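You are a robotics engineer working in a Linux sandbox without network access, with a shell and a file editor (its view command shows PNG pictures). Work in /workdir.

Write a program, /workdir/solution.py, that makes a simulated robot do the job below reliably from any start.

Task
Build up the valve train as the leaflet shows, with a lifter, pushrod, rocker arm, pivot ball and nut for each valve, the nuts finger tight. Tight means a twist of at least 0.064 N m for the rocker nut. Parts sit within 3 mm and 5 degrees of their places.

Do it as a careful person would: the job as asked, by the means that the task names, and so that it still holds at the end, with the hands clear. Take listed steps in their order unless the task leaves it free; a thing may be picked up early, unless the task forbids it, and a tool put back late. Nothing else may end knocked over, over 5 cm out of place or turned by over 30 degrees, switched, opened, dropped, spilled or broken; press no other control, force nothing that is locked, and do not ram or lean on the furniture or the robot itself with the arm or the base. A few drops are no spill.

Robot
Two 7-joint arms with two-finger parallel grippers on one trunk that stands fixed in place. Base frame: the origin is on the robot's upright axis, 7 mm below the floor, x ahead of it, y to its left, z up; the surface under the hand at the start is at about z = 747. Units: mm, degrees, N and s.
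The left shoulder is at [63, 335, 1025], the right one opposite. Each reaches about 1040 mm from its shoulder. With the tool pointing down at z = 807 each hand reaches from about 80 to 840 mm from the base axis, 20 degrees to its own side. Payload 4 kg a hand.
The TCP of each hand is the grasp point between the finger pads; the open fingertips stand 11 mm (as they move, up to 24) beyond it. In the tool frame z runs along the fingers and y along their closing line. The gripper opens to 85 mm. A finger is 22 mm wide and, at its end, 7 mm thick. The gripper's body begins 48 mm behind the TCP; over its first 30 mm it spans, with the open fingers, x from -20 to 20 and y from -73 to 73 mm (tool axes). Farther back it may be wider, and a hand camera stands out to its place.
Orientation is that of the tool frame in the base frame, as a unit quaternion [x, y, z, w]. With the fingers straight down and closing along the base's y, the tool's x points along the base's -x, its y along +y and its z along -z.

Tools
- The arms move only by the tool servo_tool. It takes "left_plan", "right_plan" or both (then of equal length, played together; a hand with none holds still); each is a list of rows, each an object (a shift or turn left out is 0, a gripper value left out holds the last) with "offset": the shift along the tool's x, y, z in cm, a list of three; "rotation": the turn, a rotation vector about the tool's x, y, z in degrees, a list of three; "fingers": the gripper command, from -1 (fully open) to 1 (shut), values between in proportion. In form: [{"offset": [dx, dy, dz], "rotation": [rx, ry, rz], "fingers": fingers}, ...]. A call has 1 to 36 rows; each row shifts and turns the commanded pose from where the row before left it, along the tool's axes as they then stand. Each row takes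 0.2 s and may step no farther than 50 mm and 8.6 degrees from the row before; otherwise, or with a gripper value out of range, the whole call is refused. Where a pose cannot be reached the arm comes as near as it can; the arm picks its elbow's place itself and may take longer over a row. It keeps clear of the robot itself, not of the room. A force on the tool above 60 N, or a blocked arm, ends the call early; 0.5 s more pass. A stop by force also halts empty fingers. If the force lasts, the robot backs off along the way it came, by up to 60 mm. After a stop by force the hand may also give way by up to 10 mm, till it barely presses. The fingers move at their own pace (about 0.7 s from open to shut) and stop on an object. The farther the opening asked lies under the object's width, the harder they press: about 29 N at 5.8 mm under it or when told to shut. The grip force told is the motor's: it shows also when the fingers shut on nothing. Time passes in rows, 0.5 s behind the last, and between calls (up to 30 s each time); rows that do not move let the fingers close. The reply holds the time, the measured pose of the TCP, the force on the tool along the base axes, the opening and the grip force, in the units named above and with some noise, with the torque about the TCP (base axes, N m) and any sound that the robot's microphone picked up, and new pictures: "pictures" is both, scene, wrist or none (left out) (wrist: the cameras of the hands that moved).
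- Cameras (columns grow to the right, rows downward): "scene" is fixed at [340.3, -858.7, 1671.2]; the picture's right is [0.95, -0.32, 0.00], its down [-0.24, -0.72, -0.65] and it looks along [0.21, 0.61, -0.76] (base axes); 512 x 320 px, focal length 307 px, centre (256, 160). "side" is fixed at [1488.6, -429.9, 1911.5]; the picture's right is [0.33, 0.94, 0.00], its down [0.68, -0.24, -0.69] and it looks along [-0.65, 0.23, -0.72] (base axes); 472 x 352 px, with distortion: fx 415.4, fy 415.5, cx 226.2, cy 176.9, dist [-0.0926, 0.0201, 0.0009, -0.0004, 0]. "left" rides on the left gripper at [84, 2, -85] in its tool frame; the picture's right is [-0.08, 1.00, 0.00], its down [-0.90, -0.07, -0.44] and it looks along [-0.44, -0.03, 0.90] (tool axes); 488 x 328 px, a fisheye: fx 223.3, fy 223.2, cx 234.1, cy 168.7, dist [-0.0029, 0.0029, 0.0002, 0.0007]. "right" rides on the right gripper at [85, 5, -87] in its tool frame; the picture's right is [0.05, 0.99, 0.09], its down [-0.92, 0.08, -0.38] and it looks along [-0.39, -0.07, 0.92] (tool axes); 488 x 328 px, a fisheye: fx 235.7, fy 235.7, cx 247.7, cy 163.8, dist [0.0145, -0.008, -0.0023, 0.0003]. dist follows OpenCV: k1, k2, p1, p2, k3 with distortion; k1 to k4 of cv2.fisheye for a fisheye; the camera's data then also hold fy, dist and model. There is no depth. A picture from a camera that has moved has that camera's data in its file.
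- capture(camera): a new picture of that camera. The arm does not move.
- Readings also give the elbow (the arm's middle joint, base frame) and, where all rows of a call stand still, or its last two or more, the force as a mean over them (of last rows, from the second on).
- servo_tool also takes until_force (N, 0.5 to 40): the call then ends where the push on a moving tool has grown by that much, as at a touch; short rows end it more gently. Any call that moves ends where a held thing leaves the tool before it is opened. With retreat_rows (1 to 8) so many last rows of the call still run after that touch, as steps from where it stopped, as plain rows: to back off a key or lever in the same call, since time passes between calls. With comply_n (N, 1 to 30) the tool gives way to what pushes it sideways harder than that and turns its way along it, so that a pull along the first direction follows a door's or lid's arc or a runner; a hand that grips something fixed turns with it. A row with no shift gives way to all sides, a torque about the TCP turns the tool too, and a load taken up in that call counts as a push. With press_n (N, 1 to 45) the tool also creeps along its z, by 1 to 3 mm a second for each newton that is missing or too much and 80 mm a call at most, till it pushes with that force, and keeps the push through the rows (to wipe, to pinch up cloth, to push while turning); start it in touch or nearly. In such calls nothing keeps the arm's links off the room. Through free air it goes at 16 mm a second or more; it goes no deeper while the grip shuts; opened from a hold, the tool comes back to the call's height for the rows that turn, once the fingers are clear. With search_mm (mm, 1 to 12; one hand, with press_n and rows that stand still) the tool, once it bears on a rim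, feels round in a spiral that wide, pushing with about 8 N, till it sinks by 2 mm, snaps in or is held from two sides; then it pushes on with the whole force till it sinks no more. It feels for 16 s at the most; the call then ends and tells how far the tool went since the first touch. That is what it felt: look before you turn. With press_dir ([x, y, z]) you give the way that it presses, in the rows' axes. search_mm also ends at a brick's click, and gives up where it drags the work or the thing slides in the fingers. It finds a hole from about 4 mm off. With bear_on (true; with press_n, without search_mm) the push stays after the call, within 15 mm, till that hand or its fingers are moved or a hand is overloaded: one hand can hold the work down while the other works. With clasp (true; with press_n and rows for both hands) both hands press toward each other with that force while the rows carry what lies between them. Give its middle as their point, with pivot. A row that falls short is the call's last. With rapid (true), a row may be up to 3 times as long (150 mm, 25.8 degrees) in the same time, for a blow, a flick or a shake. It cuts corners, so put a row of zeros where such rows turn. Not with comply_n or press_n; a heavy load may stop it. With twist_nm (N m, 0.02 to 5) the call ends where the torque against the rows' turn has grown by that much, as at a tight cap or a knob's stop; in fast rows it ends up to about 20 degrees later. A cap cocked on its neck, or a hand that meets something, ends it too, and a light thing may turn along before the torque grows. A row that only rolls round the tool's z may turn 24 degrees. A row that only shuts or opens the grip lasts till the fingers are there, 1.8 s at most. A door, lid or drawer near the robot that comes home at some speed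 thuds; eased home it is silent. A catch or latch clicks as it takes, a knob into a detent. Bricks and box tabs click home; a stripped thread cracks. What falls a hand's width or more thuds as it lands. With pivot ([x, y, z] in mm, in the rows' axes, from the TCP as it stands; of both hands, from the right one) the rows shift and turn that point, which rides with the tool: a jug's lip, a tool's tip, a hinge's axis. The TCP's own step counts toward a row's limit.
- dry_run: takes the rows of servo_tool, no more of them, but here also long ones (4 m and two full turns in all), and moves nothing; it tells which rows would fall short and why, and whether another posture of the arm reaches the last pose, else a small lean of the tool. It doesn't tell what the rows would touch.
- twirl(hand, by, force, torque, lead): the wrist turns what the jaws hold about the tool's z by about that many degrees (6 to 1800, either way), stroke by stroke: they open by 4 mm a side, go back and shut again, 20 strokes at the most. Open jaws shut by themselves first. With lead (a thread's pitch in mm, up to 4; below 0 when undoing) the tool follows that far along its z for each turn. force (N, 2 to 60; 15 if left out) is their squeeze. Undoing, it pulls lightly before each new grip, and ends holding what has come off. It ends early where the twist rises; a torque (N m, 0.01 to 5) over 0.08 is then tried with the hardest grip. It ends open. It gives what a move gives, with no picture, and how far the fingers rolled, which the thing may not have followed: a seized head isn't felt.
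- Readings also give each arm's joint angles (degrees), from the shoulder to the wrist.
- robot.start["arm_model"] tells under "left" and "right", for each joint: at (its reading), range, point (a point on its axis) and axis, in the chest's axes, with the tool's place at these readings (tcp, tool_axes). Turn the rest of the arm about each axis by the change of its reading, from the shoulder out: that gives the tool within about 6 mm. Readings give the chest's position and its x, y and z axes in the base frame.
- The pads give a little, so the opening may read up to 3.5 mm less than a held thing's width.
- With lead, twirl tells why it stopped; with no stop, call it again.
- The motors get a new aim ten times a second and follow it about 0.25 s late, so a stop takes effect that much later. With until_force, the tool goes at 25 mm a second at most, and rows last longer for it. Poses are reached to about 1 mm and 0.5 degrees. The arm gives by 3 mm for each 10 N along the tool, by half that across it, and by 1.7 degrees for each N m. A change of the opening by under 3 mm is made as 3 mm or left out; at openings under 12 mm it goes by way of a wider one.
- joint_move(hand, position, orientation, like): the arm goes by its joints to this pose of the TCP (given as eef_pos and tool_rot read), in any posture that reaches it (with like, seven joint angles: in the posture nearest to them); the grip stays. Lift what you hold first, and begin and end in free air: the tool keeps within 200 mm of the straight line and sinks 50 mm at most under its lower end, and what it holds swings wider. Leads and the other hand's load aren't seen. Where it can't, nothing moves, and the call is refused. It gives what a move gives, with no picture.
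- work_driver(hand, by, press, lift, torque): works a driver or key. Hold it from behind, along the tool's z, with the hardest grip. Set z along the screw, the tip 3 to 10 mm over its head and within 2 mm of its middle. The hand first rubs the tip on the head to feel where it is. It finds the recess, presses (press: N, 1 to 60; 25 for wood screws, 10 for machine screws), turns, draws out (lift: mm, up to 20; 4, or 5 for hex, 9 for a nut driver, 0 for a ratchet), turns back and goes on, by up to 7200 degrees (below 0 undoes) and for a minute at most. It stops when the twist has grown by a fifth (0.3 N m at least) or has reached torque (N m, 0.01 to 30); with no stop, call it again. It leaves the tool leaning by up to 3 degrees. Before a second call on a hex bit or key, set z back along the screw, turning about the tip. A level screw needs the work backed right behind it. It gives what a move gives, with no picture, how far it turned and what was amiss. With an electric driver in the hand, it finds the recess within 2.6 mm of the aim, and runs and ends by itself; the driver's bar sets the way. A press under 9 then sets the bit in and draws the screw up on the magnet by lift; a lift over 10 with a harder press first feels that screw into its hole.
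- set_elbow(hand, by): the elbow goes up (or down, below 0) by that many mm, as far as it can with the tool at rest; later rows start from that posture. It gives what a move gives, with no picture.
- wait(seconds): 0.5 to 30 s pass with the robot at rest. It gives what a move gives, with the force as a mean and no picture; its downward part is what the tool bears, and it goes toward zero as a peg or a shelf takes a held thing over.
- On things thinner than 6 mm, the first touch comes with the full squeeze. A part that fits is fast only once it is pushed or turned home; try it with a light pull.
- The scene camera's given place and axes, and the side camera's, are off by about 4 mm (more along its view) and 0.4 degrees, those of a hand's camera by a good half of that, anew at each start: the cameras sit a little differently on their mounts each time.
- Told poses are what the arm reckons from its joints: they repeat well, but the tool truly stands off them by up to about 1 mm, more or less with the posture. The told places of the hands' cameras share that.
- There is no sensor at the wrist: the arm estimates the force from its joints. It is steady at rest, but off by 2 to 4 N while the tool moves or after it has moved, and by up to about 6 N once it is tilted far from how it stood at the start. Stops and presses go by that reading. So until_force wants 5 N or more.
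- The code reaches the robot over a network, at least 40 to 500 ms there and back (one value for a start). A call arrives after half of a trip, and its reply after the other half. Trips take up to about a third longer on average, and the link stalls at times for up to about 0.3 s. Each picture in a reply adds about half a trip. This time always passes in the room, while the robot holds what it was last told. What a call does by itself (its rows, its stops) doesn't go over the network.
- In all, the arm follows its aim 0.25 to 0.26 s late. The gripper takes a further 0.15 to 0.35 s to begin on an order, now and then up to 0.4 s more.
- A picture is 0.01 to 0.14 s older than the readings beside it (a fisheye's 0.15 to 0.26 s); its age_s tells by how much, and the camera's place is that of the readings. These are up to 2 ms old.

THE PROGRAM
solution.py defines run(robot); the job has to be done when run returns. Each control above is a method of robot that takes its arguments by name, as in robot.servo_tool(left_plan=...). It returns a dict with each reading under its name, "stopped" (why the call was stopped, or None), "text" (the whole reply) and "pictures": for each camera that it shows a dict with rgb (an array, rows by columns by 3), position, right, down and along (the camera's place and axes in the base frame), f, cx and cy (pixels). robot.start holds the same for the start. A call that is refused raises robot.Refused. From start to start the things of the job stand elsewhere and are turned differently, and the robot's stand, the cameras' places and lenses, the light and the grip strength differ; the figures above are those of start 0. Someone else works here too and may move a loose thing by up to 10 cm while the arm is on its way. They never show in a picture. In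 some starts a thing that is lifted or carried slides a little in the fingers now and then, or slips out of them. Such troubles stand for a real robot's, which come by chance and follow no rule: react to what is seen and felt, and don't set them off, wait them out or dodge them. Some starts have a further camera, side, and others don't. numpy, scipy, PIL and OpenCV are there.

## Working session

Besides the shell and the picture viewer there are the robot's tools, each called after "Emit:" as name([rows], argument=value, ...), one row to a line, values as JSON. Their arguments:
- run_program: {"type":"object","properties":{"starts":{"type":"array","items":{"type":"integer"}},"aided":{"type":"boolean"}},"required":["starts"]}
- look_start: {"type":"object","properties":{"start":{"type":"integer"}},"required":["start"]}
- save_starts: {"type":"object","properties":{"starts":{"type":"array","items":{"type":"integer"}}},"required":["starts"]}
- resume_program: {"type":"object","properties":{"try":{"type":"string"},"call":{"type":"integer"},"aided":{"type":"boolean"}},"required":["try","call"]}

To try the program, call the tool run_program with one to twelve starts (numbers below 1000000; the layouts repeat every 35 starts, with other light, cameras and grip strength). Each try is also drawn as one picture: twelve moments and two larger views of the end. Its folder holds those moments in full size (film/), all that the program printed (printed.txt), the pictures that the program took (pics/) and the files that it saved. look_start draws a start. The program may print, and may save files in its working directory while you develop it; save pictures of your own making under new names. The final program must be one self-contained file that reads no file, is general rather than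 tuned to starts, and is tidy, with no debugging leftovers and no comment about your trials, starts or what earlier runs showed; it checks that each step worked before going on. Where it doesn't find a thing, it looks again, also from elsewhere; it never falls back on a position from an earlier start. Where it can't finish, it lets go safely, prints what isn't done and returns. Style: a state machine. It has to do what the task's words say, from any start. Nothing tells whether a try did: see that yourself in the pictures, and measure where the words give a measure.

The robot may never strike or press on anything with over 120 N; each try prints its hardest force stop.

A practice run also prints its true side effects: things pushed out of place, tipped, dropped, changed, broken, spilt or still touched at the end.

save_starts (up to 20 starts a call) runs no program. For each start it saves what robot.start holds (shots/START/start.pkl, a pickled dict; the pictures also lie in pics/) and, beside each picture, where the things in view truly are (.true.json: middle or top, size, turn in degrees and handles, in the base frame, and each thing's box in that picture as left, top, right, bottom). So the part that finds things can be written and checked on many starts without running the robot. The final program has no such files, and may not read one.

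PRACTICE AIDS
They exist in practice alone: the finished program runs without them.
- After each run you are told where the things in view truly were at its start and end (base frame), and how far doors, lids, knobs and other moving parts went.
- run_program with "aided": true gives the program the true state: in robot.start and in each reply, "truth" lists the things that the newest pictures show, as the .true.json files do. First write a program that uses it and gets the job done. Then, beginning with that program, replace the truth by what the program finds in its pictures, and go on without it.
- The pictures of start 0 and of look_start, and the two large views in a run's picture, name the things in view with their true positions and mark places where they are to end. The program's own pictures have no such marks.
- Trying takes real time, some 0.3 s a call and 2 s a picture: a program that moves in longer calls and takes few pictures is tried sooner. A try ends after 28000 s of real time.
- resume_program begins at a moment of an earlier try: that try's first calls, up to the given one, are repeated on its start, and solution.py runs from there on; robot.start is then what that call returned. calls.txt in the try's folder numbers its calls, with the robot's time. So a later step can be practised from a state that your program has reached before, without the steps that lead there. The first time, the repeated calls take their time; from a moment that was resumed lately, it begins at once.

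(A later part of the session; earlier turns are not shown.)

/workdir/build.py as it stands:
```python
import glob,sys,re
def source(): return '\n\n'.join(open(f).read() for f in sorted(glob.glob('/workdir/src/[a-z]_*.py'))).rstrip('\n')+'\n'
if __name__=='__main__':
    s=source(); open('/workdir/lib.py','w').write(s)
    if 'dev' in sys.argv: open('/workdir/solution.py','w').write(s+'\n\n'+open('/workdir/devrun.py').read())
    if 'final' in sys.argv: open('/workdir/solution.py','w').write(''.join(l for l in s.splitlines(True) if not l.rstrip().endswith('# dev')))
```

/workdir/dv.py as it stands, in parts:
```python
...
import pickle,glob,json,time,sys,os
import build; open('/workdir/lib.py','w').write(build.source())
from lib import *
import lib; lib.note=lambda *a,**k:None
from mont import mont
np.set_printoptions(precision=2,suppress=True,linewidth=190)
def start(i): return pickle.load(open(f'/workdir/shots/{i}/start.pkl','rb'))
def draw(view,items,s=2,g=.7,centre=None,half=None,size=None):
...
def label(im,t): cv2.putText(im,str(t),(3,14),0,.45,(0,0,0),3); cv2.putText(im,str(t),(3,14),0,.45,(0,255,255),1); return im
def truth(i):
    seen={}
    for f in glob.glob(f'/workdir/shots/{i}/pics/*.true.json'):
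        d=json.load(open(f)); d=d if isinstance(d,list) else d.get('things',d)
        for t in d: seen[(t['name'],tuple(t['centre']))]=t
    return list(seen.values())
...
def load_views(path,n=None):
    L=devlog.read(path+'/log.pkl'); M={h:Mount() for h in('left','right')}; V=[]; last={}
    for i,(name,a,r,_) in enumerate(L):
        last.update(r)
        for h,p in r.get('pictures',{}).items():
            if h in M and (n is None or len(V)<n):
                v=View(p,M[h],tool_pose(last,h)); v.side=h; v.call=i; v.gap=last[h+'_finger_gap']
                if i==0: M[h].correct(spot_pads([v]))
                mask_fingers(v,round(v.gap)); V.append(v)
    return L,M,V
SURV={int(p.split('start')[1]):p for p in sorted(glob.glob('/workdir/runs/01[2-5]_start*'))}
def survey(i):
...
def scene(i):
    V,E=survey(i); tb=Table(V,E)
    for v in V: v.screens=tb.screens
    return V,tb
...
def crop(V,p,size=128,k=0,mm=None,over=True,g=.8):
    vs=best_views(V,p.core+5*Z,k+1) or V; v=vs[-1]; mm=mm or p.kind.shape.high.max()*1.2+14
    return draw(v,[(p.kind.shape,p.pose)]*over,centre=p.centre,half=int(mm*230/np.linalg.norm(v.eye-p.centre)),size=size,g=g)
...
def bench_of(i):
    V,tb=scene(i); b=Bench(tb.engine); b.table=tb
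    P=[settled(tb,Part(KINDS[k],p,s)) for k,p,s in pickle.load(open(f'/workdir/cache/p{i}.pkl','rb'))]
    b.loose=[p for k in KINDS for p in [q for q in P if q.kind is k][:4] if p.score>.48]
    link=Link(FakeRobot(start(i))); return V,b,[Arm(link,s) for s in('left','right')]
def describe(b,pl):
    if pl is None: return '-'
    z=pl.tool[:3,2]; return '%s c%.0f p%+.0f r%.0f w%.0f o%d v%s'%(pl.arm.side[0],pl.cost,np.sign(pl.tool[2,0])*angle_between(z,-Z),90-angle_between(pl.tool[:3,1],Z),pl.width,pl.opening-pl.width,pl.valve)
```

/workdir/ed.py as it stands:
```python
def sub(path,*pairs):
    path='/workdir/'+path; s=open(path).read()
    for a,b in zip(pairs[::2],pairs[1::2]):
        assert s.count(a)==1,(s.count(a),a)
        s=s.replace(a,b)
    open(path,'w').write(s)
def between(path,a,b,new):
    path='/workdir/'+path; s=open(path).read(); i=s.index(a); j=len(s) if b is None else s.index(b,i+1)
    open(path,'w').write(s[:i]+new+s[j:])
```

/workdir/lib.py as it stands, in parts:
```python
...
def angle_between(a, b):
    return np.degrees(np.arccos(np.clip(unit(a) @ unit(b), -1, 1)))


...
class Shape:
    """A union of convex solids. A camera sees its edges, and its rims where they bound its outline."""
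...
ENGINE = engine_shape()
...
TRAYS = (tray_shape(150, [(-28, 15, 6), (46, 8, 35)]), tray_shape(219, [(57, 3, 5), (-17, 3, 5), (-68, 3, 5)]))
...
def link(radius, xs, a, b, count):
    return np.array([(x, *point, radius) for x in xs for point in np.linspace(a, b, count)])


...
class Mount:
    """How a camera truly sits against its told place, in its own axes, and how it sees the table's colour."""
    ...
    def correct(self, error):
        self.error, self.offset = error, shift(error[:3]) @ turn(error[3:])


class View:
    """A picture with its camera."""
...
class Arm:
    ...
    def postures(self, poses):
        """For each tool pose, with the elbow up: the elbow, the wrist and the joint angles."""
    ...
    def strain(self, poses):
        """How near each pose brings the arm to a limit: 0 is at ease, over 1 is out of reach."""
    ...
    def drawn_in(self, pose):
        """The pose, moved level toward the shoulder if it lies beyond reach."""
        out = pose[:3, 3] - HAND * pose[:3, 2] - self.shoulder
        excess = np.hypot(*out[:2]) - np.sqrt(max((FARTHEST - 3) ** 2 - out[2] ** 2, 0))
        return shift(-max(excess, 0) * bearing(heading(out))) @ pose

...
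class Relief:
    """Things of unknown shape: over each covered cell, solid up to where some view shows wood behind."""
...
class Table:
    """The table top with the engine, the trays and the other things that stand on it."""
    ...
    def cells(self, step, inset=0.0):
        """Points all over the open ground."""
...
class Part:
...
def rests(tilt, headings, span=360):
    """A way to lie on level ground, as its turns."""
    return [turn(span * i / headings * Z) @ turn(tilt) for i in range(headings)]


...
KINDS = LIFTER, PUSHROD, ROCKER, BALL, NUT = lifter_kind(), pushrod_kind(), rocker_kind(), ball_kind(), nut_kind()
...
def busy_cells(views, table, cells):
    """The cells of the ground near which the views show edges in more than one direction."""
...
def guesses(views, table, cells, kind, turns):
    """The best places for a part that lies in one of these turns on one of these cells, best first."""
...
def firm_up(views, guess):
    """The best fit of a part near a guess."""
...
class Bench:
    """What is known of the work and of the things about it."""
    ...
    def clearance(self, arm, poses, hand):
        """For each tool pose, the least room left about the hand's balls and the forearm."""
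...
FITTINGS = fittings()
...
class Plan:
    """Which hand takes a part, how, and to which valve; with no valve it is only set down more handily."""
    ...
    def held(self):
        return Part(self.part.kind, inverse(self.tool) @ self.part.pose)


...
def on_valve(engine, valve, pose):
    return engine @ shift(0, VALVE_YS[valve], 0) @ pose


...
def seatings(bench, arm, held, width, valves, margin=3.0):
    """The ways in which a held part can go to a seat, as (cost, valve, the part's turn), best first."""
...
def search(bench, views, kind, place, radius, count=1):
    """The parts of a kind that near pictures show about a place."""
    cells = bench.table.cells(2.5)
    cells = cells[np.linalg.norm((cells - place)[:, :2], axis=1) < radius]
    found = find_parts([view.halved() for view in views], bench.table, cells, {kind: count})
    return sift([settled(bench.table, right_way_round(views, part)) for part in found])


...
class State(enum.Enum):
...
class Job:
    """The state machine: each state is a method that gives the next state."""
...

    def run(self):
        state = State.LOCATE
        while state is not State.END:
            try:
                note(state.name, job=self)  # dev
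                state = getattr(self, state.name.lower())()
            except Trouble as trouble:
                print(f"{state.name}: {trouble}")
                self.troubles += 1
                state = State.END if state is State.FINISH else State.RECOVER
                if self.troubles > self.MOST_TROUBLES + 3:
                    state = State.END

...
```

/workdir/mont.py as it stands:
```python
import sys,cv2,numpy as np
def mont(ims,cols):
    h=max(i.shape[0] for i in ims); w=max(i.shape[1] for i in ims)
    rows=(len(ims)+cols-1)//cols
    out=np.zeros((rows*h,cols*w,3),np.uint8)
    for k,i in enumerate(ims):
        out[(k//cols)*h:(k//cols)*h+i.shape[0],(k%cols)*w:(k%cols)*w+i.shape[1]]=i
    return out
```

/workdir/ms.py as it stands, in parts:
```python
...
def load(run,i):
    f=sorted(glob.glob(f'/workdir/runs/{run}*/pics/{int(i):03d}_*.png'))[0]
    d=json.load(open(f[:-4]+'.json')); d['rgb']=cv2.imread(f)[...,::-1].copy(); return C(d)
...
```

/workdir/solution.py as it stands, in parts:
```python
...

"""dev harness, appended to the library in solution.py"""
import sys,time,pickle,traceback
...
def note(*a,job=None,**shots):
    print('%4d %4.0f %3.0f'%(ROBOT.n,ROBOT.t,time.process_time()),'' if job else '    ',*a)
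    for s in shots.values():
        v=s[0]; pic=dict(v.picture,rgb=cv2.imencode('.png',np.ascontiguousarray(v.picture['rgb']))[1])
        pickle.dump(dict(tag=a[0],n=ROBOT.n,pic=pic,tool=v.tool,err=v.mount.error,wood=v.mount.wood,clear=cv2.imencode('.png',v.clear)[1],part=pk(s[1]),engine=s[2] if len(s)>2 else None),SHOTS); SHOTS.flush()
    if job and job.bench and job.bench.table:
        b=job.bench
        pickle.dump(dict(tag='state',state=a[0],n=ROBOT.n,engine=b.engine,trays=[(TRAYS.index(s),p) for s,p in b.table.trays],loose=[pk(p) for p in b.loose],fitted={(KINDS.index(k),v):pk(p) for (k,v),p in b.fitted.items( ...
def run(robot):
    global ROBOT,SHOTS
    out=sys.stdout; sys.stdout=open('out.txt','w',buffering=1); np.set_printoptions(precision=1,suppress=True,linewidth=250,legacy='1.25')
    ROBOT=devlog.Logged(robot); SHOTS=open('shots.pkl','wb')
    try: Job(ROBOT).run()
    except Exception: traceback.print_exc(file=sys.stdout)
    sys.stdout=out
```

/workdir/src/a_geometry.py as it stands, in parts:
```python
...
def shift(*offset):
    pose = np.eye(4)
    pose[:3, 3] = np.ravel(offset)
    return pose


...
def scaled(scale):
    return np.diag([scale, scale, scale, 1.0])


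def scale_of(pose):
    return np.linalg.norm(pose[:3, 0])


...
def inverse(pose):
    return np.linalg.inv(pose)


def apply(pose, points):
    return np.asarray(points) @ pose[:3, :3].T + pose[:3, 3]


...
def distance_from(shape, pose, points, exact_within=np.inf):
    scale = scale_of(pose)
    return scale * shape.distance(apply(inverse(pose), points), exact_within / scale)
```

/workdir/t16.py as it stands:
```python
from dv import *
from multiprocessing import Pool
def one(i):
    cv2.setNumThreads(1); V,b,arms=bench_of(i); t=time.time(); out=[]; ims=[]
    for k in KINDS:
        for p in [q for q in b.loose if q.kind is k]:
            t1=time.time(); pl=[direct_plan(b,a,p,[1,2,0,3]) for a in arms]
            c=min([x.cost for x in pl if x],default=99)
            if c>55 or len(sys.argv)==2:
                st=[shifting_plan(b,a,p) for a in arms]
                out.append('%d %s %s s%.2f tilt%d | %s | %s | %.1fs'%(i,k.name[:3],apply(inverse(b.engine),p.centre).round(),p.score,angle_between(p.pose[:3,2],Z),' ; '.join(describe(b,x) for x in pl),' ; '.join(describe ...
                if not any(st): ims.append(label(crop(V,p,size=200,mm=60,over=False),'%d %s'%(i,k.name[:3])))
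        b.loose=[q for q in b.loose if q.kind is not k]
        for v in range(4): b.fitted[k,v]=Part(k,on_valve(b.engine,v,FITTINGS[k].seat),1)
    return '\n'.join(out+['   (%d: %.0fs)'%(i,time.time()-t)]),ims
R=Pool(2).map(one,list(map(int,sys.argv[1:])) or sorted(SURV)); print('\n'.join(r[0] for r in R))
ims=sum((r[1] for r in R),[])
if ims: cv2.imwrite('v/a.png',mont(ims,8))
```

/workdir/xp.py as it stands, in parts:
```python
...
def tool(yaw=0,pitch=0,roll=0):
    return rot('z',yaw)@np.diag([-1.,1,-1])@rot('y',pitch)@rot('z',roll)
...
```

```bash
cd /workdir && for r in runs/016_*; do echo $r; grep -E "^[A-Z_]+:|Error|Not done" $r/out.txt | sort | uniq -c; done; grep -n -E "rocker" runs/016_start25/out.txt | head -1; awk '/inspect rocker/{f=1} f' runs/016_start25/out.txt | grep -v -E " (CHOOSE|INSPECT|PICK|FIT|seated|over seat)$" | cut -c1-150 | head -50; grep -h -E "foot|leaned" runs/016_start{12,25}/out.txt; grep -h -E "in hand" runs/016_start25/out.txt | sed -n 5,8p
```

```text
runs/016_start12
      1 FIT: joint_move was refused: it found no way there; nothing moved
      1 FIT: no way to bring the lifter to its seat
      1 FIT: no way to bring the pushrod to its seat
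      1 FIT: the pushrod's foot missed the lifter's cup
      8 INSPECT: no grasp for the pushrod
      1 Not done: 2 x pushrod
      1 Not done: 4 x nut
      1 Not done: 4 x pivot ball
      1 Not done: 4 x rocker arm
      1 PICK: the fingers stand 0 mm apart on a part 8 mm wide
runs/016_start25
      1 FINISH: no free way for the right hand
      1 INSPECT: no free way for the left hand
      4 INSPECT: no free way for the right hand
      1 INSPECT: the left hand fell short: None
      1 INSPECT: the right hand fell short: None
      1 PICK: the fingers met something above the rocker arm
      2 PICK: the fingers stand 0 mm apart on a part 20 mm wide
      1 PICK: the fingers stand 0 mm apart on a part 27 mm wide
      1 RECOVER: the left hand fell short: None
      1 RECOVER: the right hand fell short: None
runs/016_start4
      1 FIT: joint_move was refused: it found no way there; nothing moved
      4 FIT: no way to bring the pushrod to its seat
      2 FIT: the pushrod's foot missed the lifter's cup
      1 Not done: 4 x nut
      1 Not done: 4 x pivot ball
      1 Not done: 4 x pushrod
      1 Not done: 4 x rocker arm
150: 489 1232  63      inspect rocker arm [ 366.3 -443.2  750.1] [(array([0.2, 0.1, 0. ]), 1.29)]
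 489 1232  63      inspect rocker arm [ 366.3 -443.2  750.1] [(array([0.2, 0.1, 0. ]), 1.29)]
 489 1232  63      plan r c2 p-15 r-0 w26 o16 v0
 493 1247  63      hover [-0.8 -0.7  0. ] 1.33
 499 1257  63      touch 0.2 -0.4
 503 1262  63      gap 25.6 of 25.6 [1.2 0.5 3.1]
 508 1273  63      in hand [1.2 0.  0. ] [ 0.6 -0.  -0.1] 1.18
 508 1273  63      engine offset [0.5 0.1 0.6]
 512 1284  64      lowered [-0.   0.4  3.4] [ 1.1 -2.   1.5]
 523 1310  64      inspect rocker arm [ 524.1 -321.   759.8] [(array([-0.2, -0.4, -0. ]), 1.42)]
 523 1310  64      plan r c0 p+0 r-0 w26 o16 v2
 527 1318  64      hover [ 0.  -0.8  0. ] 1.40
 531 1324  64      touch 3.2 0.0
 535 1330  64      gap 25.6 of 25.6 [-1.2 -0.5  0.8]
 540 1341  64      in hand [-0.  0.  0.] [-0.4 -0.   0.1] 0.94
 540 1341  64      engine offset [ 0.2 -0.2  0.2]
 544 1352  65      lowered [ 0.5 -0.5  2.6] [-0.1 -0.8  1.8]
 557 1383  65      inspect rocker arm [ 286.3 -247.1  750.1] [(array([-0.3,  0.4, -0. ]), 1.24)]
 557 1383  65      plan l c0 p+0 r0 w26 o16 v1
 560 1388  65      hover [-0.5  0.5  0. ] 1.13
 565 1396  65      touch 3.2 0.0
 569 1401  65      gap 25.6 of 25.6 [-0.3  0.8  0.3]
 574 1410  66      in hand [0.6 0.  0. ] [ 0.3  0.  -0.1] 1.50
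 574 1410  66      engine offset [-0.9 -0.1 -0. ]
 578 1421  66      lowered [0.4 0.1 2.6] [0.  0.4 1.1]
 587 1436  66      inspect rocker arm [650.1 -58.1 750.1] [(array([-0.9, -0.4,  4.5]), 1.18)]
 587 1436  81      plan l c167 p+60 r-6 w27 o15 vNone
 592 1463  81      hover [-0.7  0.4  0. ] 1.25
 597 1470  81      touch 3.7 0.0
 601 1476  81      gap 25.9 of 27.4 [0.1 0.9 2.9]
 602 1477  81  SET_DOWN
 617 1520  83      inspect rocker arm [283.1  16.5 776.8] [(array([ -1. ,  -8.1, -21.1]), 0.38)]
 624 1546  87      inspect rocker arm [221.7 -99.1 754. ] [(array([-10.8,   0.2,   0. ]), 0.57), (array([17.5,  7.5, -0. ]), 0.24)]
 624 1546  90      plan l c52 p+12 r-12 w20 o16 vNone
 627 1552  90      hover [-1.5 -1.6 -0. ] 0.82
 633 1563  90      touch 1.9 0.0
 637 1568  90      gap 0.0 of 19.5 [-0.7  0.3 -0.1]
PICK: the fingers stand 0 mm apart on a part 20 mm wide
 637 1568  90  RECOVER
 644 1592  96      inspect rocker arm [309.   46.6 754. ] [(array([ -7.4, -11.4,  -0. ]), 0.87)]
 644 1592 102      plan l c52 p-19 r-12 w20 o16 vNone
 648 1612 102      hover [-0.6 -1.   0. ] 0.90
 654 1622 102      touch -1.0 -0.1
 658 1627 102      gap 17.6 of 19.5 [-2.7  2.6  3.4]
 659 1628 102  SET_DOWN
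 672 1656 103      inspect rocker arm [282.5  15.  760.4] [(array([-1.1, 16. , -6.4]), 1.06)]
 672 1656 108      plan l c56 p-13 r12 w20 o16 vNone
 676 1673 108      hover [-1.6  0.5  0. ] 0.90
 682 1683 108      touch 1.9 0.2
 686 1689 108      gap 17.3 of 19.5 [-0.8 -0.8 -0.5]
 687 1690 108  SET_DOWN
 274  631  38      foot True [0.4 0.1 0.4] [-1.2  0.3  1.5]
 275  633  38      leaned [-1.9  1.3  0.4]
 307  695  40      foot False [ 0.2  0.8 -5.9] [-2.9  1.4  1.5]
FIT: the pushrod's foot missed the lifter's cup
 509 1149  66      foot True [ 1.2  0.2 -0.5] [-0.4  1.5  1.6]
 510 1152  66      leaned [-0.9  0.8  0. ]
 211  562  29      foot True [ 0.7  0.4 -0.6] [ 0.5 -0.9 -0.2]
 212  564  29      leaned [-1.9 -0.1 -2.9]
 245  633  30      foot True [ 1.1 -0.2 -2.3] [ 0.1 -0.3 -0.2]
 246  636  30      leaned [-1.1 -1.  -0.6]
 356  912  47      foot True [ 0.2  0.  -1.2] [-0.1 -1.2  1.3]
 357  914  47      leaned [-0.1 -0.5 -1.7]
 476 1202  62      foot True [ 0.9  0.3 -1.2] [ 0.4 -0.6  3.1]
 477 1204  62      leaned [-1.2 -1.2  0.7]
 207  553  29      in hand [-1.2  0.  -1.5] [-1.5  0.  -1.6] 0.94
 241  624  30      in hand [-3.6  1.5 -1. ] [-3.6  1.5 -1. ] 0.84
 352  904  47      in hand [-1.2  0.  -1. ] [-1.6 -0.  -1.1] 0.92
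 472 1193  62      in hand [-0.  0.  0.] [-0.1  0.  -0. ] 0.68
```

```bash
cd /workdir && cat > devrun.py <<'E'
"""dev harness, appended to the library in solution.py"""
import sys,time,pickle,traceback,glob,os
sys.path.insert(0,'/workdir')
import devlog
cv2.setNumThreads(1)
ROBOT=None
def describe(pl):
    if pl is None: return '-'
    return '%s c%.0f p%+.0f r%.0f w%.0f o%d v%s'%(pl.arm.side[0],pl.cost,np.sign(pl.tool[2,0])*angle_between(pl.tool[:3,2],-Z),90-angle_between(pl.tool[:3,1],Z),pl.width,pl.opening-pl.width,pl.valve)
def pk(p): return None if p is None else (KINDS.index(p.kind),p.pose,p.score)
def unpk(p): return None if p is None else Part(KINDS[p[0]],p[1],p[2])
def note(*a,job=None,**shots):
    if ROBOT is None:
        if os.environ.get('NOTE'): print('   ',*a)
        return
    print('%4d %4.0f %3.0f'%(ROBOT.n,ROBOT.t,time.process_time()),'' if job else '    ',*a)
    def put(**d): pickle.dump(dict(d,n=ROBOT.n),SHOTS); SHOTS.flush()
    for s in shots.values():
        v=s[0]; pic=dict(v.picture,rgb=cv2.imencode('.png',np.ascontiguousarray(v.picture['rgb']))[1])
        put(tag=a[0],pic=pic,tool=v.tool,err=v.mount.error,wood=v.mount.wood,clear=cv2.imencode('.png',v.clear)[1],part=pk(s[1]),engine=s[2] if len(s)>2 else None)
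    if job and job.bench and job.bench.table:
        b=job.bench; t=b.table; pl=job.plan
        if not hasattr(t,'dumped'):
            t.dumped=1; put(tag='table',engine=t.engine,trays=[(TRAYS.index(s),p) for s,p in t.trays],top=(t.top[0].corners,t.top[1]),relief=vars(t.clutter[0]))
        put(tag='state',state=a[0],engine=b.engine,loose=[pk(p) for p in b.loose],fitted={(KINDS.index(k),v):pk(p) for (k,v),p in b.fitted.items()},held=pk(job.arm.held),arm=job.arm.side,
            mounts={x.side:(x.mount.error,x.mount.wood) for x in job.arms},target=b.loose.index(job.target) if job.target in b.loose else None,
            plan=pl and dict(vars(pl),arm=pl.arm.side,part=pk(pl.part)),simple={k:v for k,v in vars(job).items() if isinstance(v,(int,float,set))})
def records(path):
    out=[]
    with open(path+'/shots.pkl','rb') as f:
        while True:
            try: out.append(pickle.load(f))
            except EOFError: return out
class Still:
    def __init__(s,d): s.start=d
def restore(path,n,state=None):
    """the job as it was at the last state change up to call n"""
    L=devlog.read(path+'/log.pkl',1); R=records(path); job=Job(Still(L[0][2]))
    t=next(r for r in R if r['tag']=='table'); s=[r for r in R if r['tag']=='state' and r['n']<=n and state in(None,r['state'])][-1]
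    for e in L[:n+1]: job.link.readings.update({k:v for k,v in e[2].items() if k!='pictures'})
    b=job.bench=Bench(s['engine']); tb=b.table=Table.__new__(Table); rel=Relief.__new__(Relief); vars(rel).update(t['relief'])
    tb.engine=t['engine']; tb.trays=[(TRAYS[i],p) for i,p in t['trays']]; tb.top=Shape([t['top'][0]]),t['top'][1]; tb.clutter=rel,t['engine']
    b.loose=[unpk(p) for p in s['loose']]; b.fitted={(KINDS[k],v):unpk(p) for (k,v),p in s['fitted'].items()}
    A={a.side:a for a in job.arms}; job.arm=A[s['arm']]; job.arm.held=unpk(s['held']); vars(job).update(s['simple'])
    for h,(e,w) in s['mounts'].items(): A[h].mount.correct(e); A[h].mount.wood=w
    job.target=None if s['target'] is None else b.loose[s['target']]
    if s['plan']: job.plan=Plan(**dict(s['plan'],arm=A[s['plan']['arm']],part=job.target or unpk(s['plan']['part'])))
    return job,State[s['state']],L[:n+1]
def run(robot):
    global ROBOT,SHOTS
    out=sys.stdout; sys.stdout=open('out.txt','w',buffering=1); np.set_printoptions(precision=1,suppress=True,linewidth=250,legacy='1.25')
    SHOTS=open('shots.pkl','wb')
    try:
        if robot.start['time_s']>0:
            path,n=open('/workdir/resume.txt').read().split(); job,state,L=restore('/workdir/runs/'+path,int(n))
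            ROBOT=job.link.robot=devlog.Logged(robot,devlog.read('/workdir/runs/'+path+'/log.pkl',0)[:int(n)+1]); job.link.readings.update(robot.start); job.troubles=0; job.run(state)
        else: ROBOT=devlog.Logged(robot); Job(ROBOT).run()
    except Exception: traceback.print_exc(file=sys.stdout)
    sys.stdout=out
E
cat > devlog.py <<'E'
"""dev wrapper: logs every reply"""
import pickle,sys,time,cv2,numpy as np,traceback
class Logged:
    def __init__(s,r,old=None):
        s.r=r; s.start=r.start; s.Refused=r.Refused; s.f=open('log.pkl','wb'); s.n=0; s.t=r.start['time_s']
        if old is None: s.put('start',{},r.start)
        else:
            for e in old: pickle.dump(e,s.f)
            s.n=len(old)-1
    def put(s,name,args,rep):
        rep=dict(rep); s.t=rep.get('time_s',s.t)
        rep['pictures']={k:dict(p,rgb=cv2.imencode('.png',np.ascontiguousarray(p['rgb']))[1]) for k,p in rep.get('pictures',{}).items()}
        pickle.dump((name,args,rep,time.time()),s.f); s.f.flush()
    def __getattr__(s,name):
        def f(**a):
            s.n+=1
            try: rep=getattr(s.r,name)(**a)
            except s.Refused as e: s.put(name,a,{'refused':str(e)}); raise
            s.put(name,a,rep); return rep
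        return f
def read(path,decode=None):
    out=[]
    with open(path,'rb') as f:
        while True:
            try: e=pickle.load(f)
            except EOFError: break
            if decode is None or len(out)<decode:
                for p in e[2].get('pictures',{}).values(): p['rgb']=cv2.imdecode(p['rgb'],1)
            out.append(e)
    return out
E
python - <<'E'
from ed import *
sub('src/k_job.py','''    def run(self):
        state = State.LOCATE
''','''    def run(self, state=State.LOCATE):
''')
sub('dv.py',"import build; open('/workdir/lib.py','w').write(build.source())","import build; open('/workdir/lib.py','w').write(build.source()+open('/workdir/devrun.py').read())","import lib; lib.note=lambda *a,**k:None\n","import lib\n")
between('dv.py','def describe(b,pl)',None,'''def rp(x): return glob.glob('/workdir/runs/%03d_start%d'%tuple(map(int,x.split(':'))))[0]
def view_of(r):
    m=Mount(); m.correct(r['err']); m.wood=r['wood']; v=View(dict(r['pic'],rgb=cv2.imdecode(r['pic']['rgb'],1)),m,r['tool']); v.clear=cv2.imdecode(r['clear'],0); return v
''')
sub('t16.py',"describe(b,x) for x in pl","describe(x) for x in pl","describe(b,x) for x in st","describe(x) for x in st")
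E
cat > sh.py <<'E'
"""sh.py run:start[,..] tagregex [kindregex] [n0-n1] [size] [cols] : crops of logged shots"""
from dv import *
import re
a=sys.argv[1:]+[None]*6; ims=[]; size=int(a[4] or 200); lo,hi=map(int,(a[3] or '0-9999').split('-'))
for x in a[0].split(','):
    for r in records(rp(x)):
        if 'pic' in r and re.search(a[1],r['tag']) and re.search(a[2] or '',KINDS[r['part'][0]].name) and lo<=r['n']<=hi:
            v=view_of(r); p=unpk(r['part']); mm=(p.kind.shape.high.max()*1.1+22)*float(os.environ.get('Z',1))
            items=[] if os.environ.get('RAW') else [(p.kind.shape,p.pose)]+([(ENGINE,r['engine'],(0,0,255))] if r['engine'] is not None else [])
            ims.append(label(draw(v,items,centre=p.centre,half=int(mm*230/np.linalg.norm(v.eye-p.centre)),size=size),'%s %s %d'%(x.split(':')[1],r['tag'][:6],r['n'])))
cv2.imwrite('v/a.png',mont(ims,int(a[5] or min(len(ims),1600//size)))); print(len(ims))
E
grep -c . runs/016_start4/calls.txt; sed -n '108,114p' runs/016_start4/calls.txt; python - <<'E'
import sys; sys.path.insert(0,'/workdir')
from dv import *
for x in ('16:4','16:12'):
    L=devlog.read(rp(x)+'/log.pkl',0); print(len(L))
    n=[int(l.split()[0]) for l,m in zip(open(rp(x)+'/out.txt').readlines()[1:],open(rp(x)+'/out.txt')) if 'refused' in m][0]
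    for e in L[n-1:n+2]: print(e[0],{k:v for k,v in e[2].items() if 'eef' in k or 'angles' in k or 'elbow' in k})
L=devlog.read(rp('16:4')+'/log.pkl',0)
for e in L[68:77]: print([np.round(v,2).tolist() for v in e[1]['left_plan'][0].values()],len(e[1]['left_plan']),e[2]['left_eef_pos'],e[2]['left_tool_rot'],e[2]['time_s'])
E
python sh.py 16:25 'over' '' '' 260
```

```text
759
108 296.5 s servo_tool
109 297.7 s servo_tool
110 301.2 s servo_tool
111 303.6 s servo_tool
112 306.7 s joint_move
113 309.0 s servo_tool
114 311.7 s servo_tool
760
servo_tool {'left_eef_pos': [566.1, 165.4, 814.0], 'left_joint angles': [11.5, 39.6, 0.3, 99.0, -21.4, 33.3, -113.2], 'left_elbow': [324.2, 282.0, 1349.0], 'right_eef_pos': [238.6, -710.2, 1149.4], 'right_joint angles': [-63.2, 14.9, 2.5, 70.1, -0.6, 95.3, 0.7], 'right_elbow': [103.9, -429.1, 1430.9]}
servo_tool {'left_eef_pos': [566.1, 164.7, 1084.4], 'left_joint angles': [14.8, 22.7, 5.4, 72.7, -14.0, 75.4, -126.6], 'left_elbow': [219.1, 294.0, 1413.1], 'right_eef_pos': [238.7, -710.2, 1149.4], 'right_joint angles': [-63.2, 14.9, 2.5, 70.1, -0.6, 95.3, 0.7], 'right_elbow': [103.9, -429.1, 1430.9]}
servo_tool {'left_eef_pos': [565.4, 165.1, 1109.2], 'left_joint angles': [14.8, 22.4, 5.6, 68.6, -13.9, 79.6, -127.4], 'left_elbow': [217.1, 294.1, 1413.0], 'right_eef_pos': [238.6, -710.2, 1149.4], 'right_joint angles': [-63.2, 14.9, 2.5, 70.1, -0.6, 95.3, 0.7], 'right_elbow': [103.9, -429.1, 1430.9]}
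751
servo_tool {'left_eef_pos': [589.3, -213.1, 816.3], 'left_joint angles': [39.6, 65.2, -0.1, 42.3, -17.0, 59.6, -125.9], 'left_elbow': [357.0, 89.8, 1201.0], 'right_eef_pos': [236.6, -710.6, 1140.0], 'right_joint angles': [-61.9, 14.5, 4.8, 72.3, -1.2, 93.3, 1.1], 'right_elbow': [105.1, -426.1, 1431.9]}
servo_tool {'left_eef_pos': [563.9, -192.1, 1056.5], 'left_joint angles': [40.0, 55.1, 1.8, 19.9, -16.4, 91.1, -134.6], 'left_elbow': [327.8, 111.9, 1264.9], 'right_eef_pos': [236.6, -710.6, 1140.1], 'right_joint angles': [-61.9, 14.5, 4.8, 72.3, -1.2, 93.3, 1.1], 'right_elbow': [105.1, -426.1, 1431.9]}
servo_tool {'left_eef_pos': [564.1, -192.1, 1081.3], 'left_joint angles': [39.7, 60.9, 1.9, 2.2, -17.0, 102.3, -138.0], 'left_elbow': [346.1, 99.1, 1228.9], 'right_eef_pos': [236.6, -710.6, 1140.1], 'right_joint angles': [-61.9, 14.5, 4.8, 72.3, -1.2, 93.3, 1.1], 'right_elbow': [105.1, -426.1, 1431.9]}
[[-0.1, -0.01, 0.88], [-0.08, 0.28, 0.08]] 1 [525.4, 223.2, 842.4] [0.912, -0.39, -0.119, -0.05] 207.4
[[-0.0, -0.01, 0.46], [0.01, -0.02, -0.01]] 7 [520.6, 230.1, 812.0] [0.912, -0.39, -0.119, -0.05] 209.7
[[0.02, 0.09, 0.51], [0.08, -0.17, -0.05]] 2 [518.8, 230.0, 806.5] [0.912, -0.389, -0.122, -0.053] 211.0
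[[-0.01, -0.04, -0.05], [-0.08, 0.28, 0.08]] 2 [518.9, 230.0, 806.6] [0.912, -0.389, -0.122, -0.053] 212.3
[[-0.01, -0.04, -0.04], [-0.08, 0.28, 0.08]] 2 [519.4, 230.8, 807.9] [0.912, -0.39, -0.119, -0.05] 213.7
[[0.12, 0.06, 0.37], [0.08, -0.17, -0.05]] 2 [519.5, 230.7, 803.5] [0.912, -0.39, -0.119, -0.05] 215.0
[[-0.0, 0.06, -0.05], [0.08, -0.17, -0.05]] 2 [518.6, 230.1, 803.9] [0.912, -0.39, -0.119, -0.05] 216.3
[[0.03, -0.05, -0.02], [0.08, -0.17, -0.05]] 2 [519.8, 229.4, 804.0] [0.912, -0.389, -0.122, -0.053] 217.6
[[0, 0, 0], 1.0] 2 [519.7, 229.5, 804.0] [0.912, -0.389, -0.122, -0.053] 219.4
29
```

View /workdir/v/a.png

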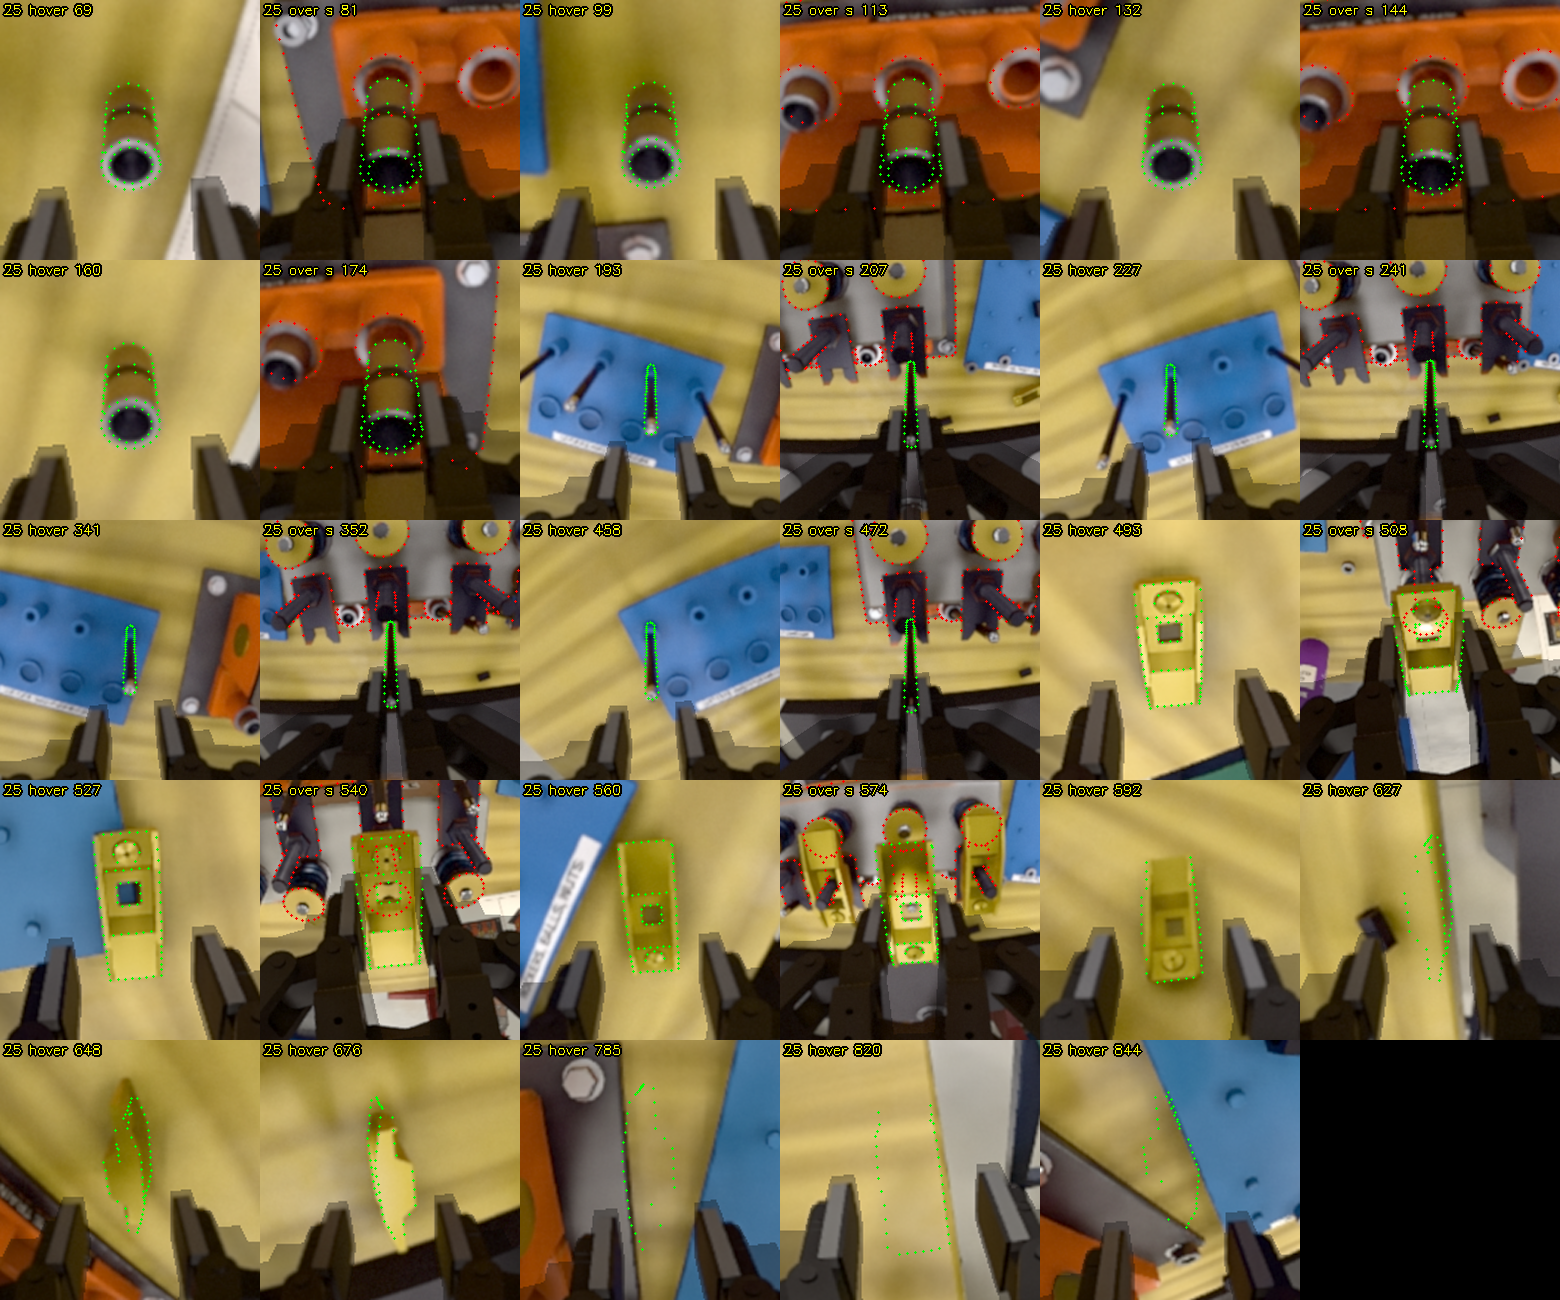

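```bash
cd /workdir && cat > t17.py <<'E'
from dv import *
V,b,arms=bench_of(4); arm=arms[0]; path=rp('16:4'); L=devlog.read(path+'/log.pkl',0); s=[r for r in records(path) if r['tag']=='state' and r['n']==232][0]
arm.link.readings.update(L[232][2]); arm.held=unpk(s['held']); b.engine=s['engine']; b.loose=[unpk(p) for p in s['loose']]; b.fitted={(KINDS[k],v):unpk(p) for (k,v),p in s['fitted'].items()}
S=list(seatings(b,arm,arm.held,8,[0],1)); print(len(S))
g=on_valve(b.engine,0,FITTINGS[PUSHROD].stations)[0]@S[0][2]@inverse(arm.held.pose)
for level in range(950,1250,30):
    for P in (arm.pose,g):
        top=arm.drawn_in(shift(0,0,max(level-P[2,3],0))@P); print(level,b.clearance(arm,top,arm.hand),arm.strain(top),arm.postures(top)[2].round(),end=' | ')
    print()
E
python t17.py
```

```text
6
950 [7.84] [0.] [[ -0.  20.   0. 100.  -0.  59.   2.]] | 950 [9.31] [0.] [[-52.  43.   0.  53.  -2.  85. -54.]] | 
980 [16.] [0.] [[-0. 18.  0. 97. -0. 64.  2.]] | 980 [9.31] [0.] [[-52.  43.   0.  53.  -2.  85. -54.]] | 
1010 [16.] [0.] [[-0. 17.  0. 93. -0. 70.  2.]] | 1010 [10.64] [0.] [[-52.  43.   0.  50.  -2.  89. -54.]] | 
1040 [16.] [0.] [[-0. 15.  0. 89. -0. 75.  2.]] | 1040 [12.86] [0.] [[-52.  43.   0.  44.  -2.  94. -54.]] | 
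1070 [16.] [0.] [[-0. 15.  0. 85. -0. 80.  2.]] | 1070 [15.23] [0.] [[-52.  43.   0.  38.  -2. 100. -54.]] | 
1100 [16.] [0.] [[-0. 14.  0. 80. -0. 86.  2.]] | 1100 [16.] [0.48] [[-52.  45.   0.  29.  -2. 107. -54.]] | 
1130 [16.] [0.] [[-0. 14.  0. 75. -0. 91.  2.]] | 1130 [16.] [1.21] [[-52.  47.   0.  19.  -2. 115. -55.]] | 
1160 [16.] [0.] [[-0. 14.  0. 69. -0. 97.  2.]] | 1160 [16.] [1.51] [[-52.  44.   0.  19.  -2. 118. -55.]] | 
1190 [16.] [0.] [[ -0.  15.   0.  62.  -0. 102.   2.]] | 1190 [16.] [1.81] [[-52.  41.   0.  19.  -2. 121. -55.]] | 
1220 [16.] [0.56] [[ -0.  16.   0.  55.  -0. 109.   2.]] | 1220 [16.] [2.13] [[-52.  38.   0.  19.  -2. 124. -55.]] | 
```

```bash
cd /workdir && grep -B1 -E "^(INSPECT|RECOVER|FINISH):" runs/016_start25/out.txt | cut -c1-100 | grep -v "^--"; cat > t17.py <<'E'
from dv import *
L=devlog.read(rp('16:25')+'/log.pkl',0)
ls=open(rp('16:25')+'/out.txt').readlines()
for l,m in zip(ls[1:],ls):
  if 'INSPECT' in m and 'short' in m:
    n=int(l.split()[0]); h='left' if 'left' in m else 'right'
    for e in L[n-2:n+1]: print(n,e[0],len(e[1].get(h+'_plan',[])),[v for k,v in e[2].items() if k.startswith(h) and('eef' in k or 'angles' in k or 'elbow' in k)], np.round(e[1].get('position',0)),np.round(e[1].get('like',0)))
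E
python t17.py
```

```text
  56  165  24  INSPECT
INSPECT: the left hand fell short: None
  58  191  24  RECOVER
RECOVER: the left hand fell short: None
 802 1998 139  INSPECT
INSPECT: no free way for the left hand
 830 2055 145  INSPECT
INSPECT: the right hand fell short: None
 831 2060 147  RECOVER
RECOVER: the right hand fell short: None
 854 2114 150  INSPECT
INSPECT: no free way for the right hand
 855 2117 152  INSPECT
INSPECT: no free way for the right hand
 856 2119 153  INSPECT
INSPECT: no free way for the right hand
 857 2122 154  INSPECT
INSPECT: no free way for the right hand
 858 2124 155  FINISH
FINISH: no free way for the right hand
58 servo_tool 2 [[415.6, 97.5, 1059.5], [39.2, 1.1, 8.6, 107.3, -4.2, 49.5, 39.1], [71.0, 328.0, 1444.9]] 0 0
58 joint_move 0 [[579.1, 399.9, 880.6], [-28.9, 35.4, -2.0, 103.5, -52.0, 44.7, 114.4], [270.9, 452.1, 1367.9]] [579. 400. 881.] [-27.  35.   0. 104. -53.  46. 115.]
58 servo_tool 3 [[582.5, 394.8, 833.4], [-28.0, 40.9, -2.7, 103.3, -53.4, 40.8, 115.6], [300.9, 463.9, 1343.0]] 0 0
831 servo_tool 2 [[733.6, -545.8, 772.0], [-53.9, 70.3, -37.6, 98.9, 27.1, -26.9, 18.4], [287.1, -653.0, 1170.1]] 0 0
831 servo_tool 3 [[711.6, -547.8, 784.6], [-56.1, 68.1, -37.7, 103.0, 27.5, -28.1, 18.5], [270.9, -656.9, 1185.7]] 0 0
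831 joint_move 0 [[641.5, -357.7, 768.1], [-21.4, 47.7, -18.4, 105.7, 7.0, 3.2, 10.6], [345.9, -448.0, 1310.1]] [ 624. -341.  741.] [-21.  50. -19. 106.   0.   4.  17.]
```

```bash
cd /workdir && cat > t17.py <<'E'
from dv import *
L=devlog.read(rp('16:25')+'/log.pkl',0)
for e in L[57:62]: print(e[0],[(np.round(r['offset'],1),np.round(r.get('rotation',0),1)) for r in e[1].get('left_plan',[])][:3],e[2]['time_s'],e[2]['left_eef_pos'],e[2]['left_contact_force'],[k for k in e[2] if not k.startswith(('left','right','chest'))])
print(L[58][2]['text'][:300])
E
python t17.py
```

```text
joint_move [] 189.9 [579.1, 399.9, 880.6] [-0.7, -0.2, -1.4] ['stopped', 'text', 'time_s', 'truth', 'pictures']
servo_tool [(array([-1.2, -0. ,  1.6]), array([-0.,  0., -0.])), (array([-1.2, -0. ,  1.6]), array([-0.,  0., -0.])), (array([-1.2, -0. ,  1.6]), array([-0.,  0., -0.]))] 191.3 [582.5, 394.8, 833.4] [6.7, -4.1, 21.6] ['stopped', 'text', 'time_s', 'truth', 'pictures']
servo_tool [(array([-0. , -0. , -0.8]), array([0., 0., 0.])), (array([-0. , -0. , -0.8]), array([0., 0., 0.])), (array([-0. , -0. , -0.8]), array([0., 0., 0.]))] 192.9 [569.7, 409.7, 842.1] [-0.4, -1.6, 0.0] ['stopped', 'text', 'time_s', 'truth', 'pictures']
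servo_tool [(array([-0. , -0. , -0.8]), array([0., 0., 0.])), (array([ 0. ,  0. , -0.8]), array([0., 0., 0.])), (array([-0. , -0. , -0.8]), array([0., 0., 0.]))] 194.4 [559.9, 421.1, 862.9] [1.9, -0.1, -1.6] ['stopped', 'text', 'time_s', 'truth', 'pictures']
servo_tool [(array([-0. , -0. ,  1.7]), array([0. , 0. , 0.1])), (array([-0. , -0. ,  1.7]), array([0. , 0. , 0.1])), (array([-0. , -0. ,  1.7]), array([0. , 0. , 0.1]))] 196.0 [580.1, 399.9, 820.8] [2.3, 0.4, 2.0] ['stopped', 'text', 'time_s', 'truth', 'pictures']
time_s: 191.3
left_eef_pos: [582.5, 394.8, 833.4]
left_tool_rot: [0.878, -0.377, 0.262, 0.138]
left_contact_force: [6.7, -4.1, 21.6]
left_moment: [-0.06, 1.87, 0.48]
left_finger_gap: 85.1
left_grip_force: 0.2
left_joint angles: [-28.0, 40.9, -2.7, 103.3, -53.4, 40.8, 115.6]
left_elbow: [300.9, 463.9
```

```bash
cd /workdir && grep found runs/016_start25/out.txt | cut -c1-200; cat > t17.py <<'E'
from dv import *
from multiprocessing import Pool
def one(i):
    V,tb=scene(i); T=truth(i); P=[unpk(p) for p in pickle.load(open(f'cache/p{i}.pkl','rb'))]; out=[]; ims=[]; cells=None
    for t in T:
        k=next((k for k in (PUSHROD,BALL) if k.name in t['name']),None)
        if k is None: continue
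        c=np.array(t['centre']); got=[p.score for p in P if p.kind is k and np.linalg.norm(p.centre-c)<6]
        if got and got[0]>.62: continue
        if cells is None: allc=tb.cells(3.5); cells=busy_cells(V,tb,allc)
        near=cells[np.linalg.norm((cells-c)[:,:2],axis=1)<8]; na=(np.linalg.norm((allc-c)[:,:2],axis=1)<8).sum()
        G=[guesses(V,tb,near,k,r)[:1] if len(near) else [] for r in k.rests[:3 if k is BALL else 1]]
        f=firm_up(V,Part(k,shift(c)@scaled(scale_of(tb.engine))))
        out.append('%d %s t%d %s got%s busy %d/%d guess %s firm %s | from truth %.2f pen %.1f'%(i,k.name[:3],t['tilt'],apply(inverse(tb.engine),c).round(),np.round(got,2),len(near),na,[round(float(g[0].score),2) for g in G if g],[round(float(firm_up(V,g[0]).score),2) for g in G if g],f.score,distance_from(ENGINE,tb.engine,f.core+2*Z).min()))
        ims+=[label(crop(V,f,size=160,over=j==0,k=j),'%d'%i) for j in(0,1)]
    return out,ims
R=Pool(2).map(one,sorted(SURV)); print('\n'.join(sum((r[0] for r in R),[]))); cv2.imwrite('v/a.png',mont(sum((r[1] for r in R),[]),10))
E
python t17.py
```

```text
  56  165  24      found [('pus', 0.66), ('pus', 0.62), ('pus', 0.46), ('pus', 0.43), ('roc', 0.39), ('piv', 0.37), ('lif', 0.35)] 22
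 330  839  46      found [('pus', 0.67), ('pus', 0.65), ('piv', 0.54), ('nut', 0.48), ('pus', 0.47), ('pus', 0.45), ('roc', 0.34)] 17
 447 1126  62      found [('piv', 0.37), ('piv', 0.36), ('piv', 0.34), ('piv', 0.34)] 16
 772 1907 132      found [('roc', 0.63), ('roc', 0.62), ('roc', 0.6), ('nut', 0.45), ('roc', 0.43)] 12
2 piv t38 [  10. -160.    9.] got[0.58] busy 18/18 guess [0.55, 0.54, 0.29] firm [0.47, 0.58, 0.33] | from truth 0.49 pen 3.2
5 piv t0 [-133. -275.   17.] got[0.59] busy 15/15 guess [0.62, 0.41, 0.24] firm [0.59, 0.41, 0.22] | from truth 0.59 pen 125.9
10 piv t0 [  20. -379.   16.] got[] busy 16/16 guess [0.66, 0.49, 0.29] firm [0.66, 0.41, 0.25] | from truth 0.66 pen 207.6
11 piv t0 [-136. -292.   16.] got[0.58] busy 16/16 guess [0.48, 0.33, 0.19] firm [0.58, 0.26, 0.22] | from truth 0.57 pen 142.1
11 piv t57 [ -24. -162.    9.] got[] busy 15/15 guess [0.15, 0.2, 0.19] firm [0.12, 0.23, 0.16] | from truth 0.12 pen 5.0
12 piv t0 [-115. -268.   15.] got[0.58] busy 16/16 guess [0.5, 0.41, 0.22] firm [0.58, 0.38, 0.19] | from truth 0.58 pen 109.8
13 piv t57 [  83. -378.    9.] got[] busy 15/15 guess [0.24, 0.29, 0.21] firm [0.21, 0.26, 0.17] | from truth 0.22 pen 228.8
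16 pus t5 [ 79. 204.  80.] got[] busy 16/16 guess [0.44] firm [0.65] | from truth 0.76 pen 58.8
17 pus t1 [-45. 279.  81.] got[] busy 14/14 guess [0.32] firm [0.79] | from truth 0.79 pen 133.9
17 piv t57 [-149. -302.    9.] got[0.35] busy 14/14 guess [0.3, 0.32, 0.24] firm [0.31, 0.33, 0.18] | from truth 0.30 pen 152.8
21 piv t0 [-79. 133.  14.] got[] busy 16/16 guess [0.83, 0.66, 0.35] firm [0.98, 0.86, 0.34] | from truth 0.98 pen -3.9
25 pus t1 [ 42. 352.  81.] got[0.58] busy 21/21 guess [0.3] firm [0.58] | from truth 0.58 pen 194.1
25 piv t0 [ -79. -138.   14.] got[] busy 17/17 guess [0.69, 0.56, 0.21] firm [0.71, 0.67, 0.29] | from truth 0.71 pen -2.1
32 pus t1 [ 82. 238.  81.] got[] busy 17/17 guess [] firm [] | from truth 0.65 pen 85.5
32 piv t57 [ -50. -178.    9.] got[] busy 18/18 guess [0.17, 0.27, 0.24] firm [0.17, 0.27, 0.3] | from truth 0.17 pen 20.8
32 pus t1 [ 70. 189.  81.] got[] busy 16/16 guess [0.36] firm [0.88] | from truth 0.88 pen 46.8
34 pus t5 [  7. 361.  80.] got[0.5] busy 14/14 guess [0.32] firm [0.5] | from truth 0.86 pen 221.7
```

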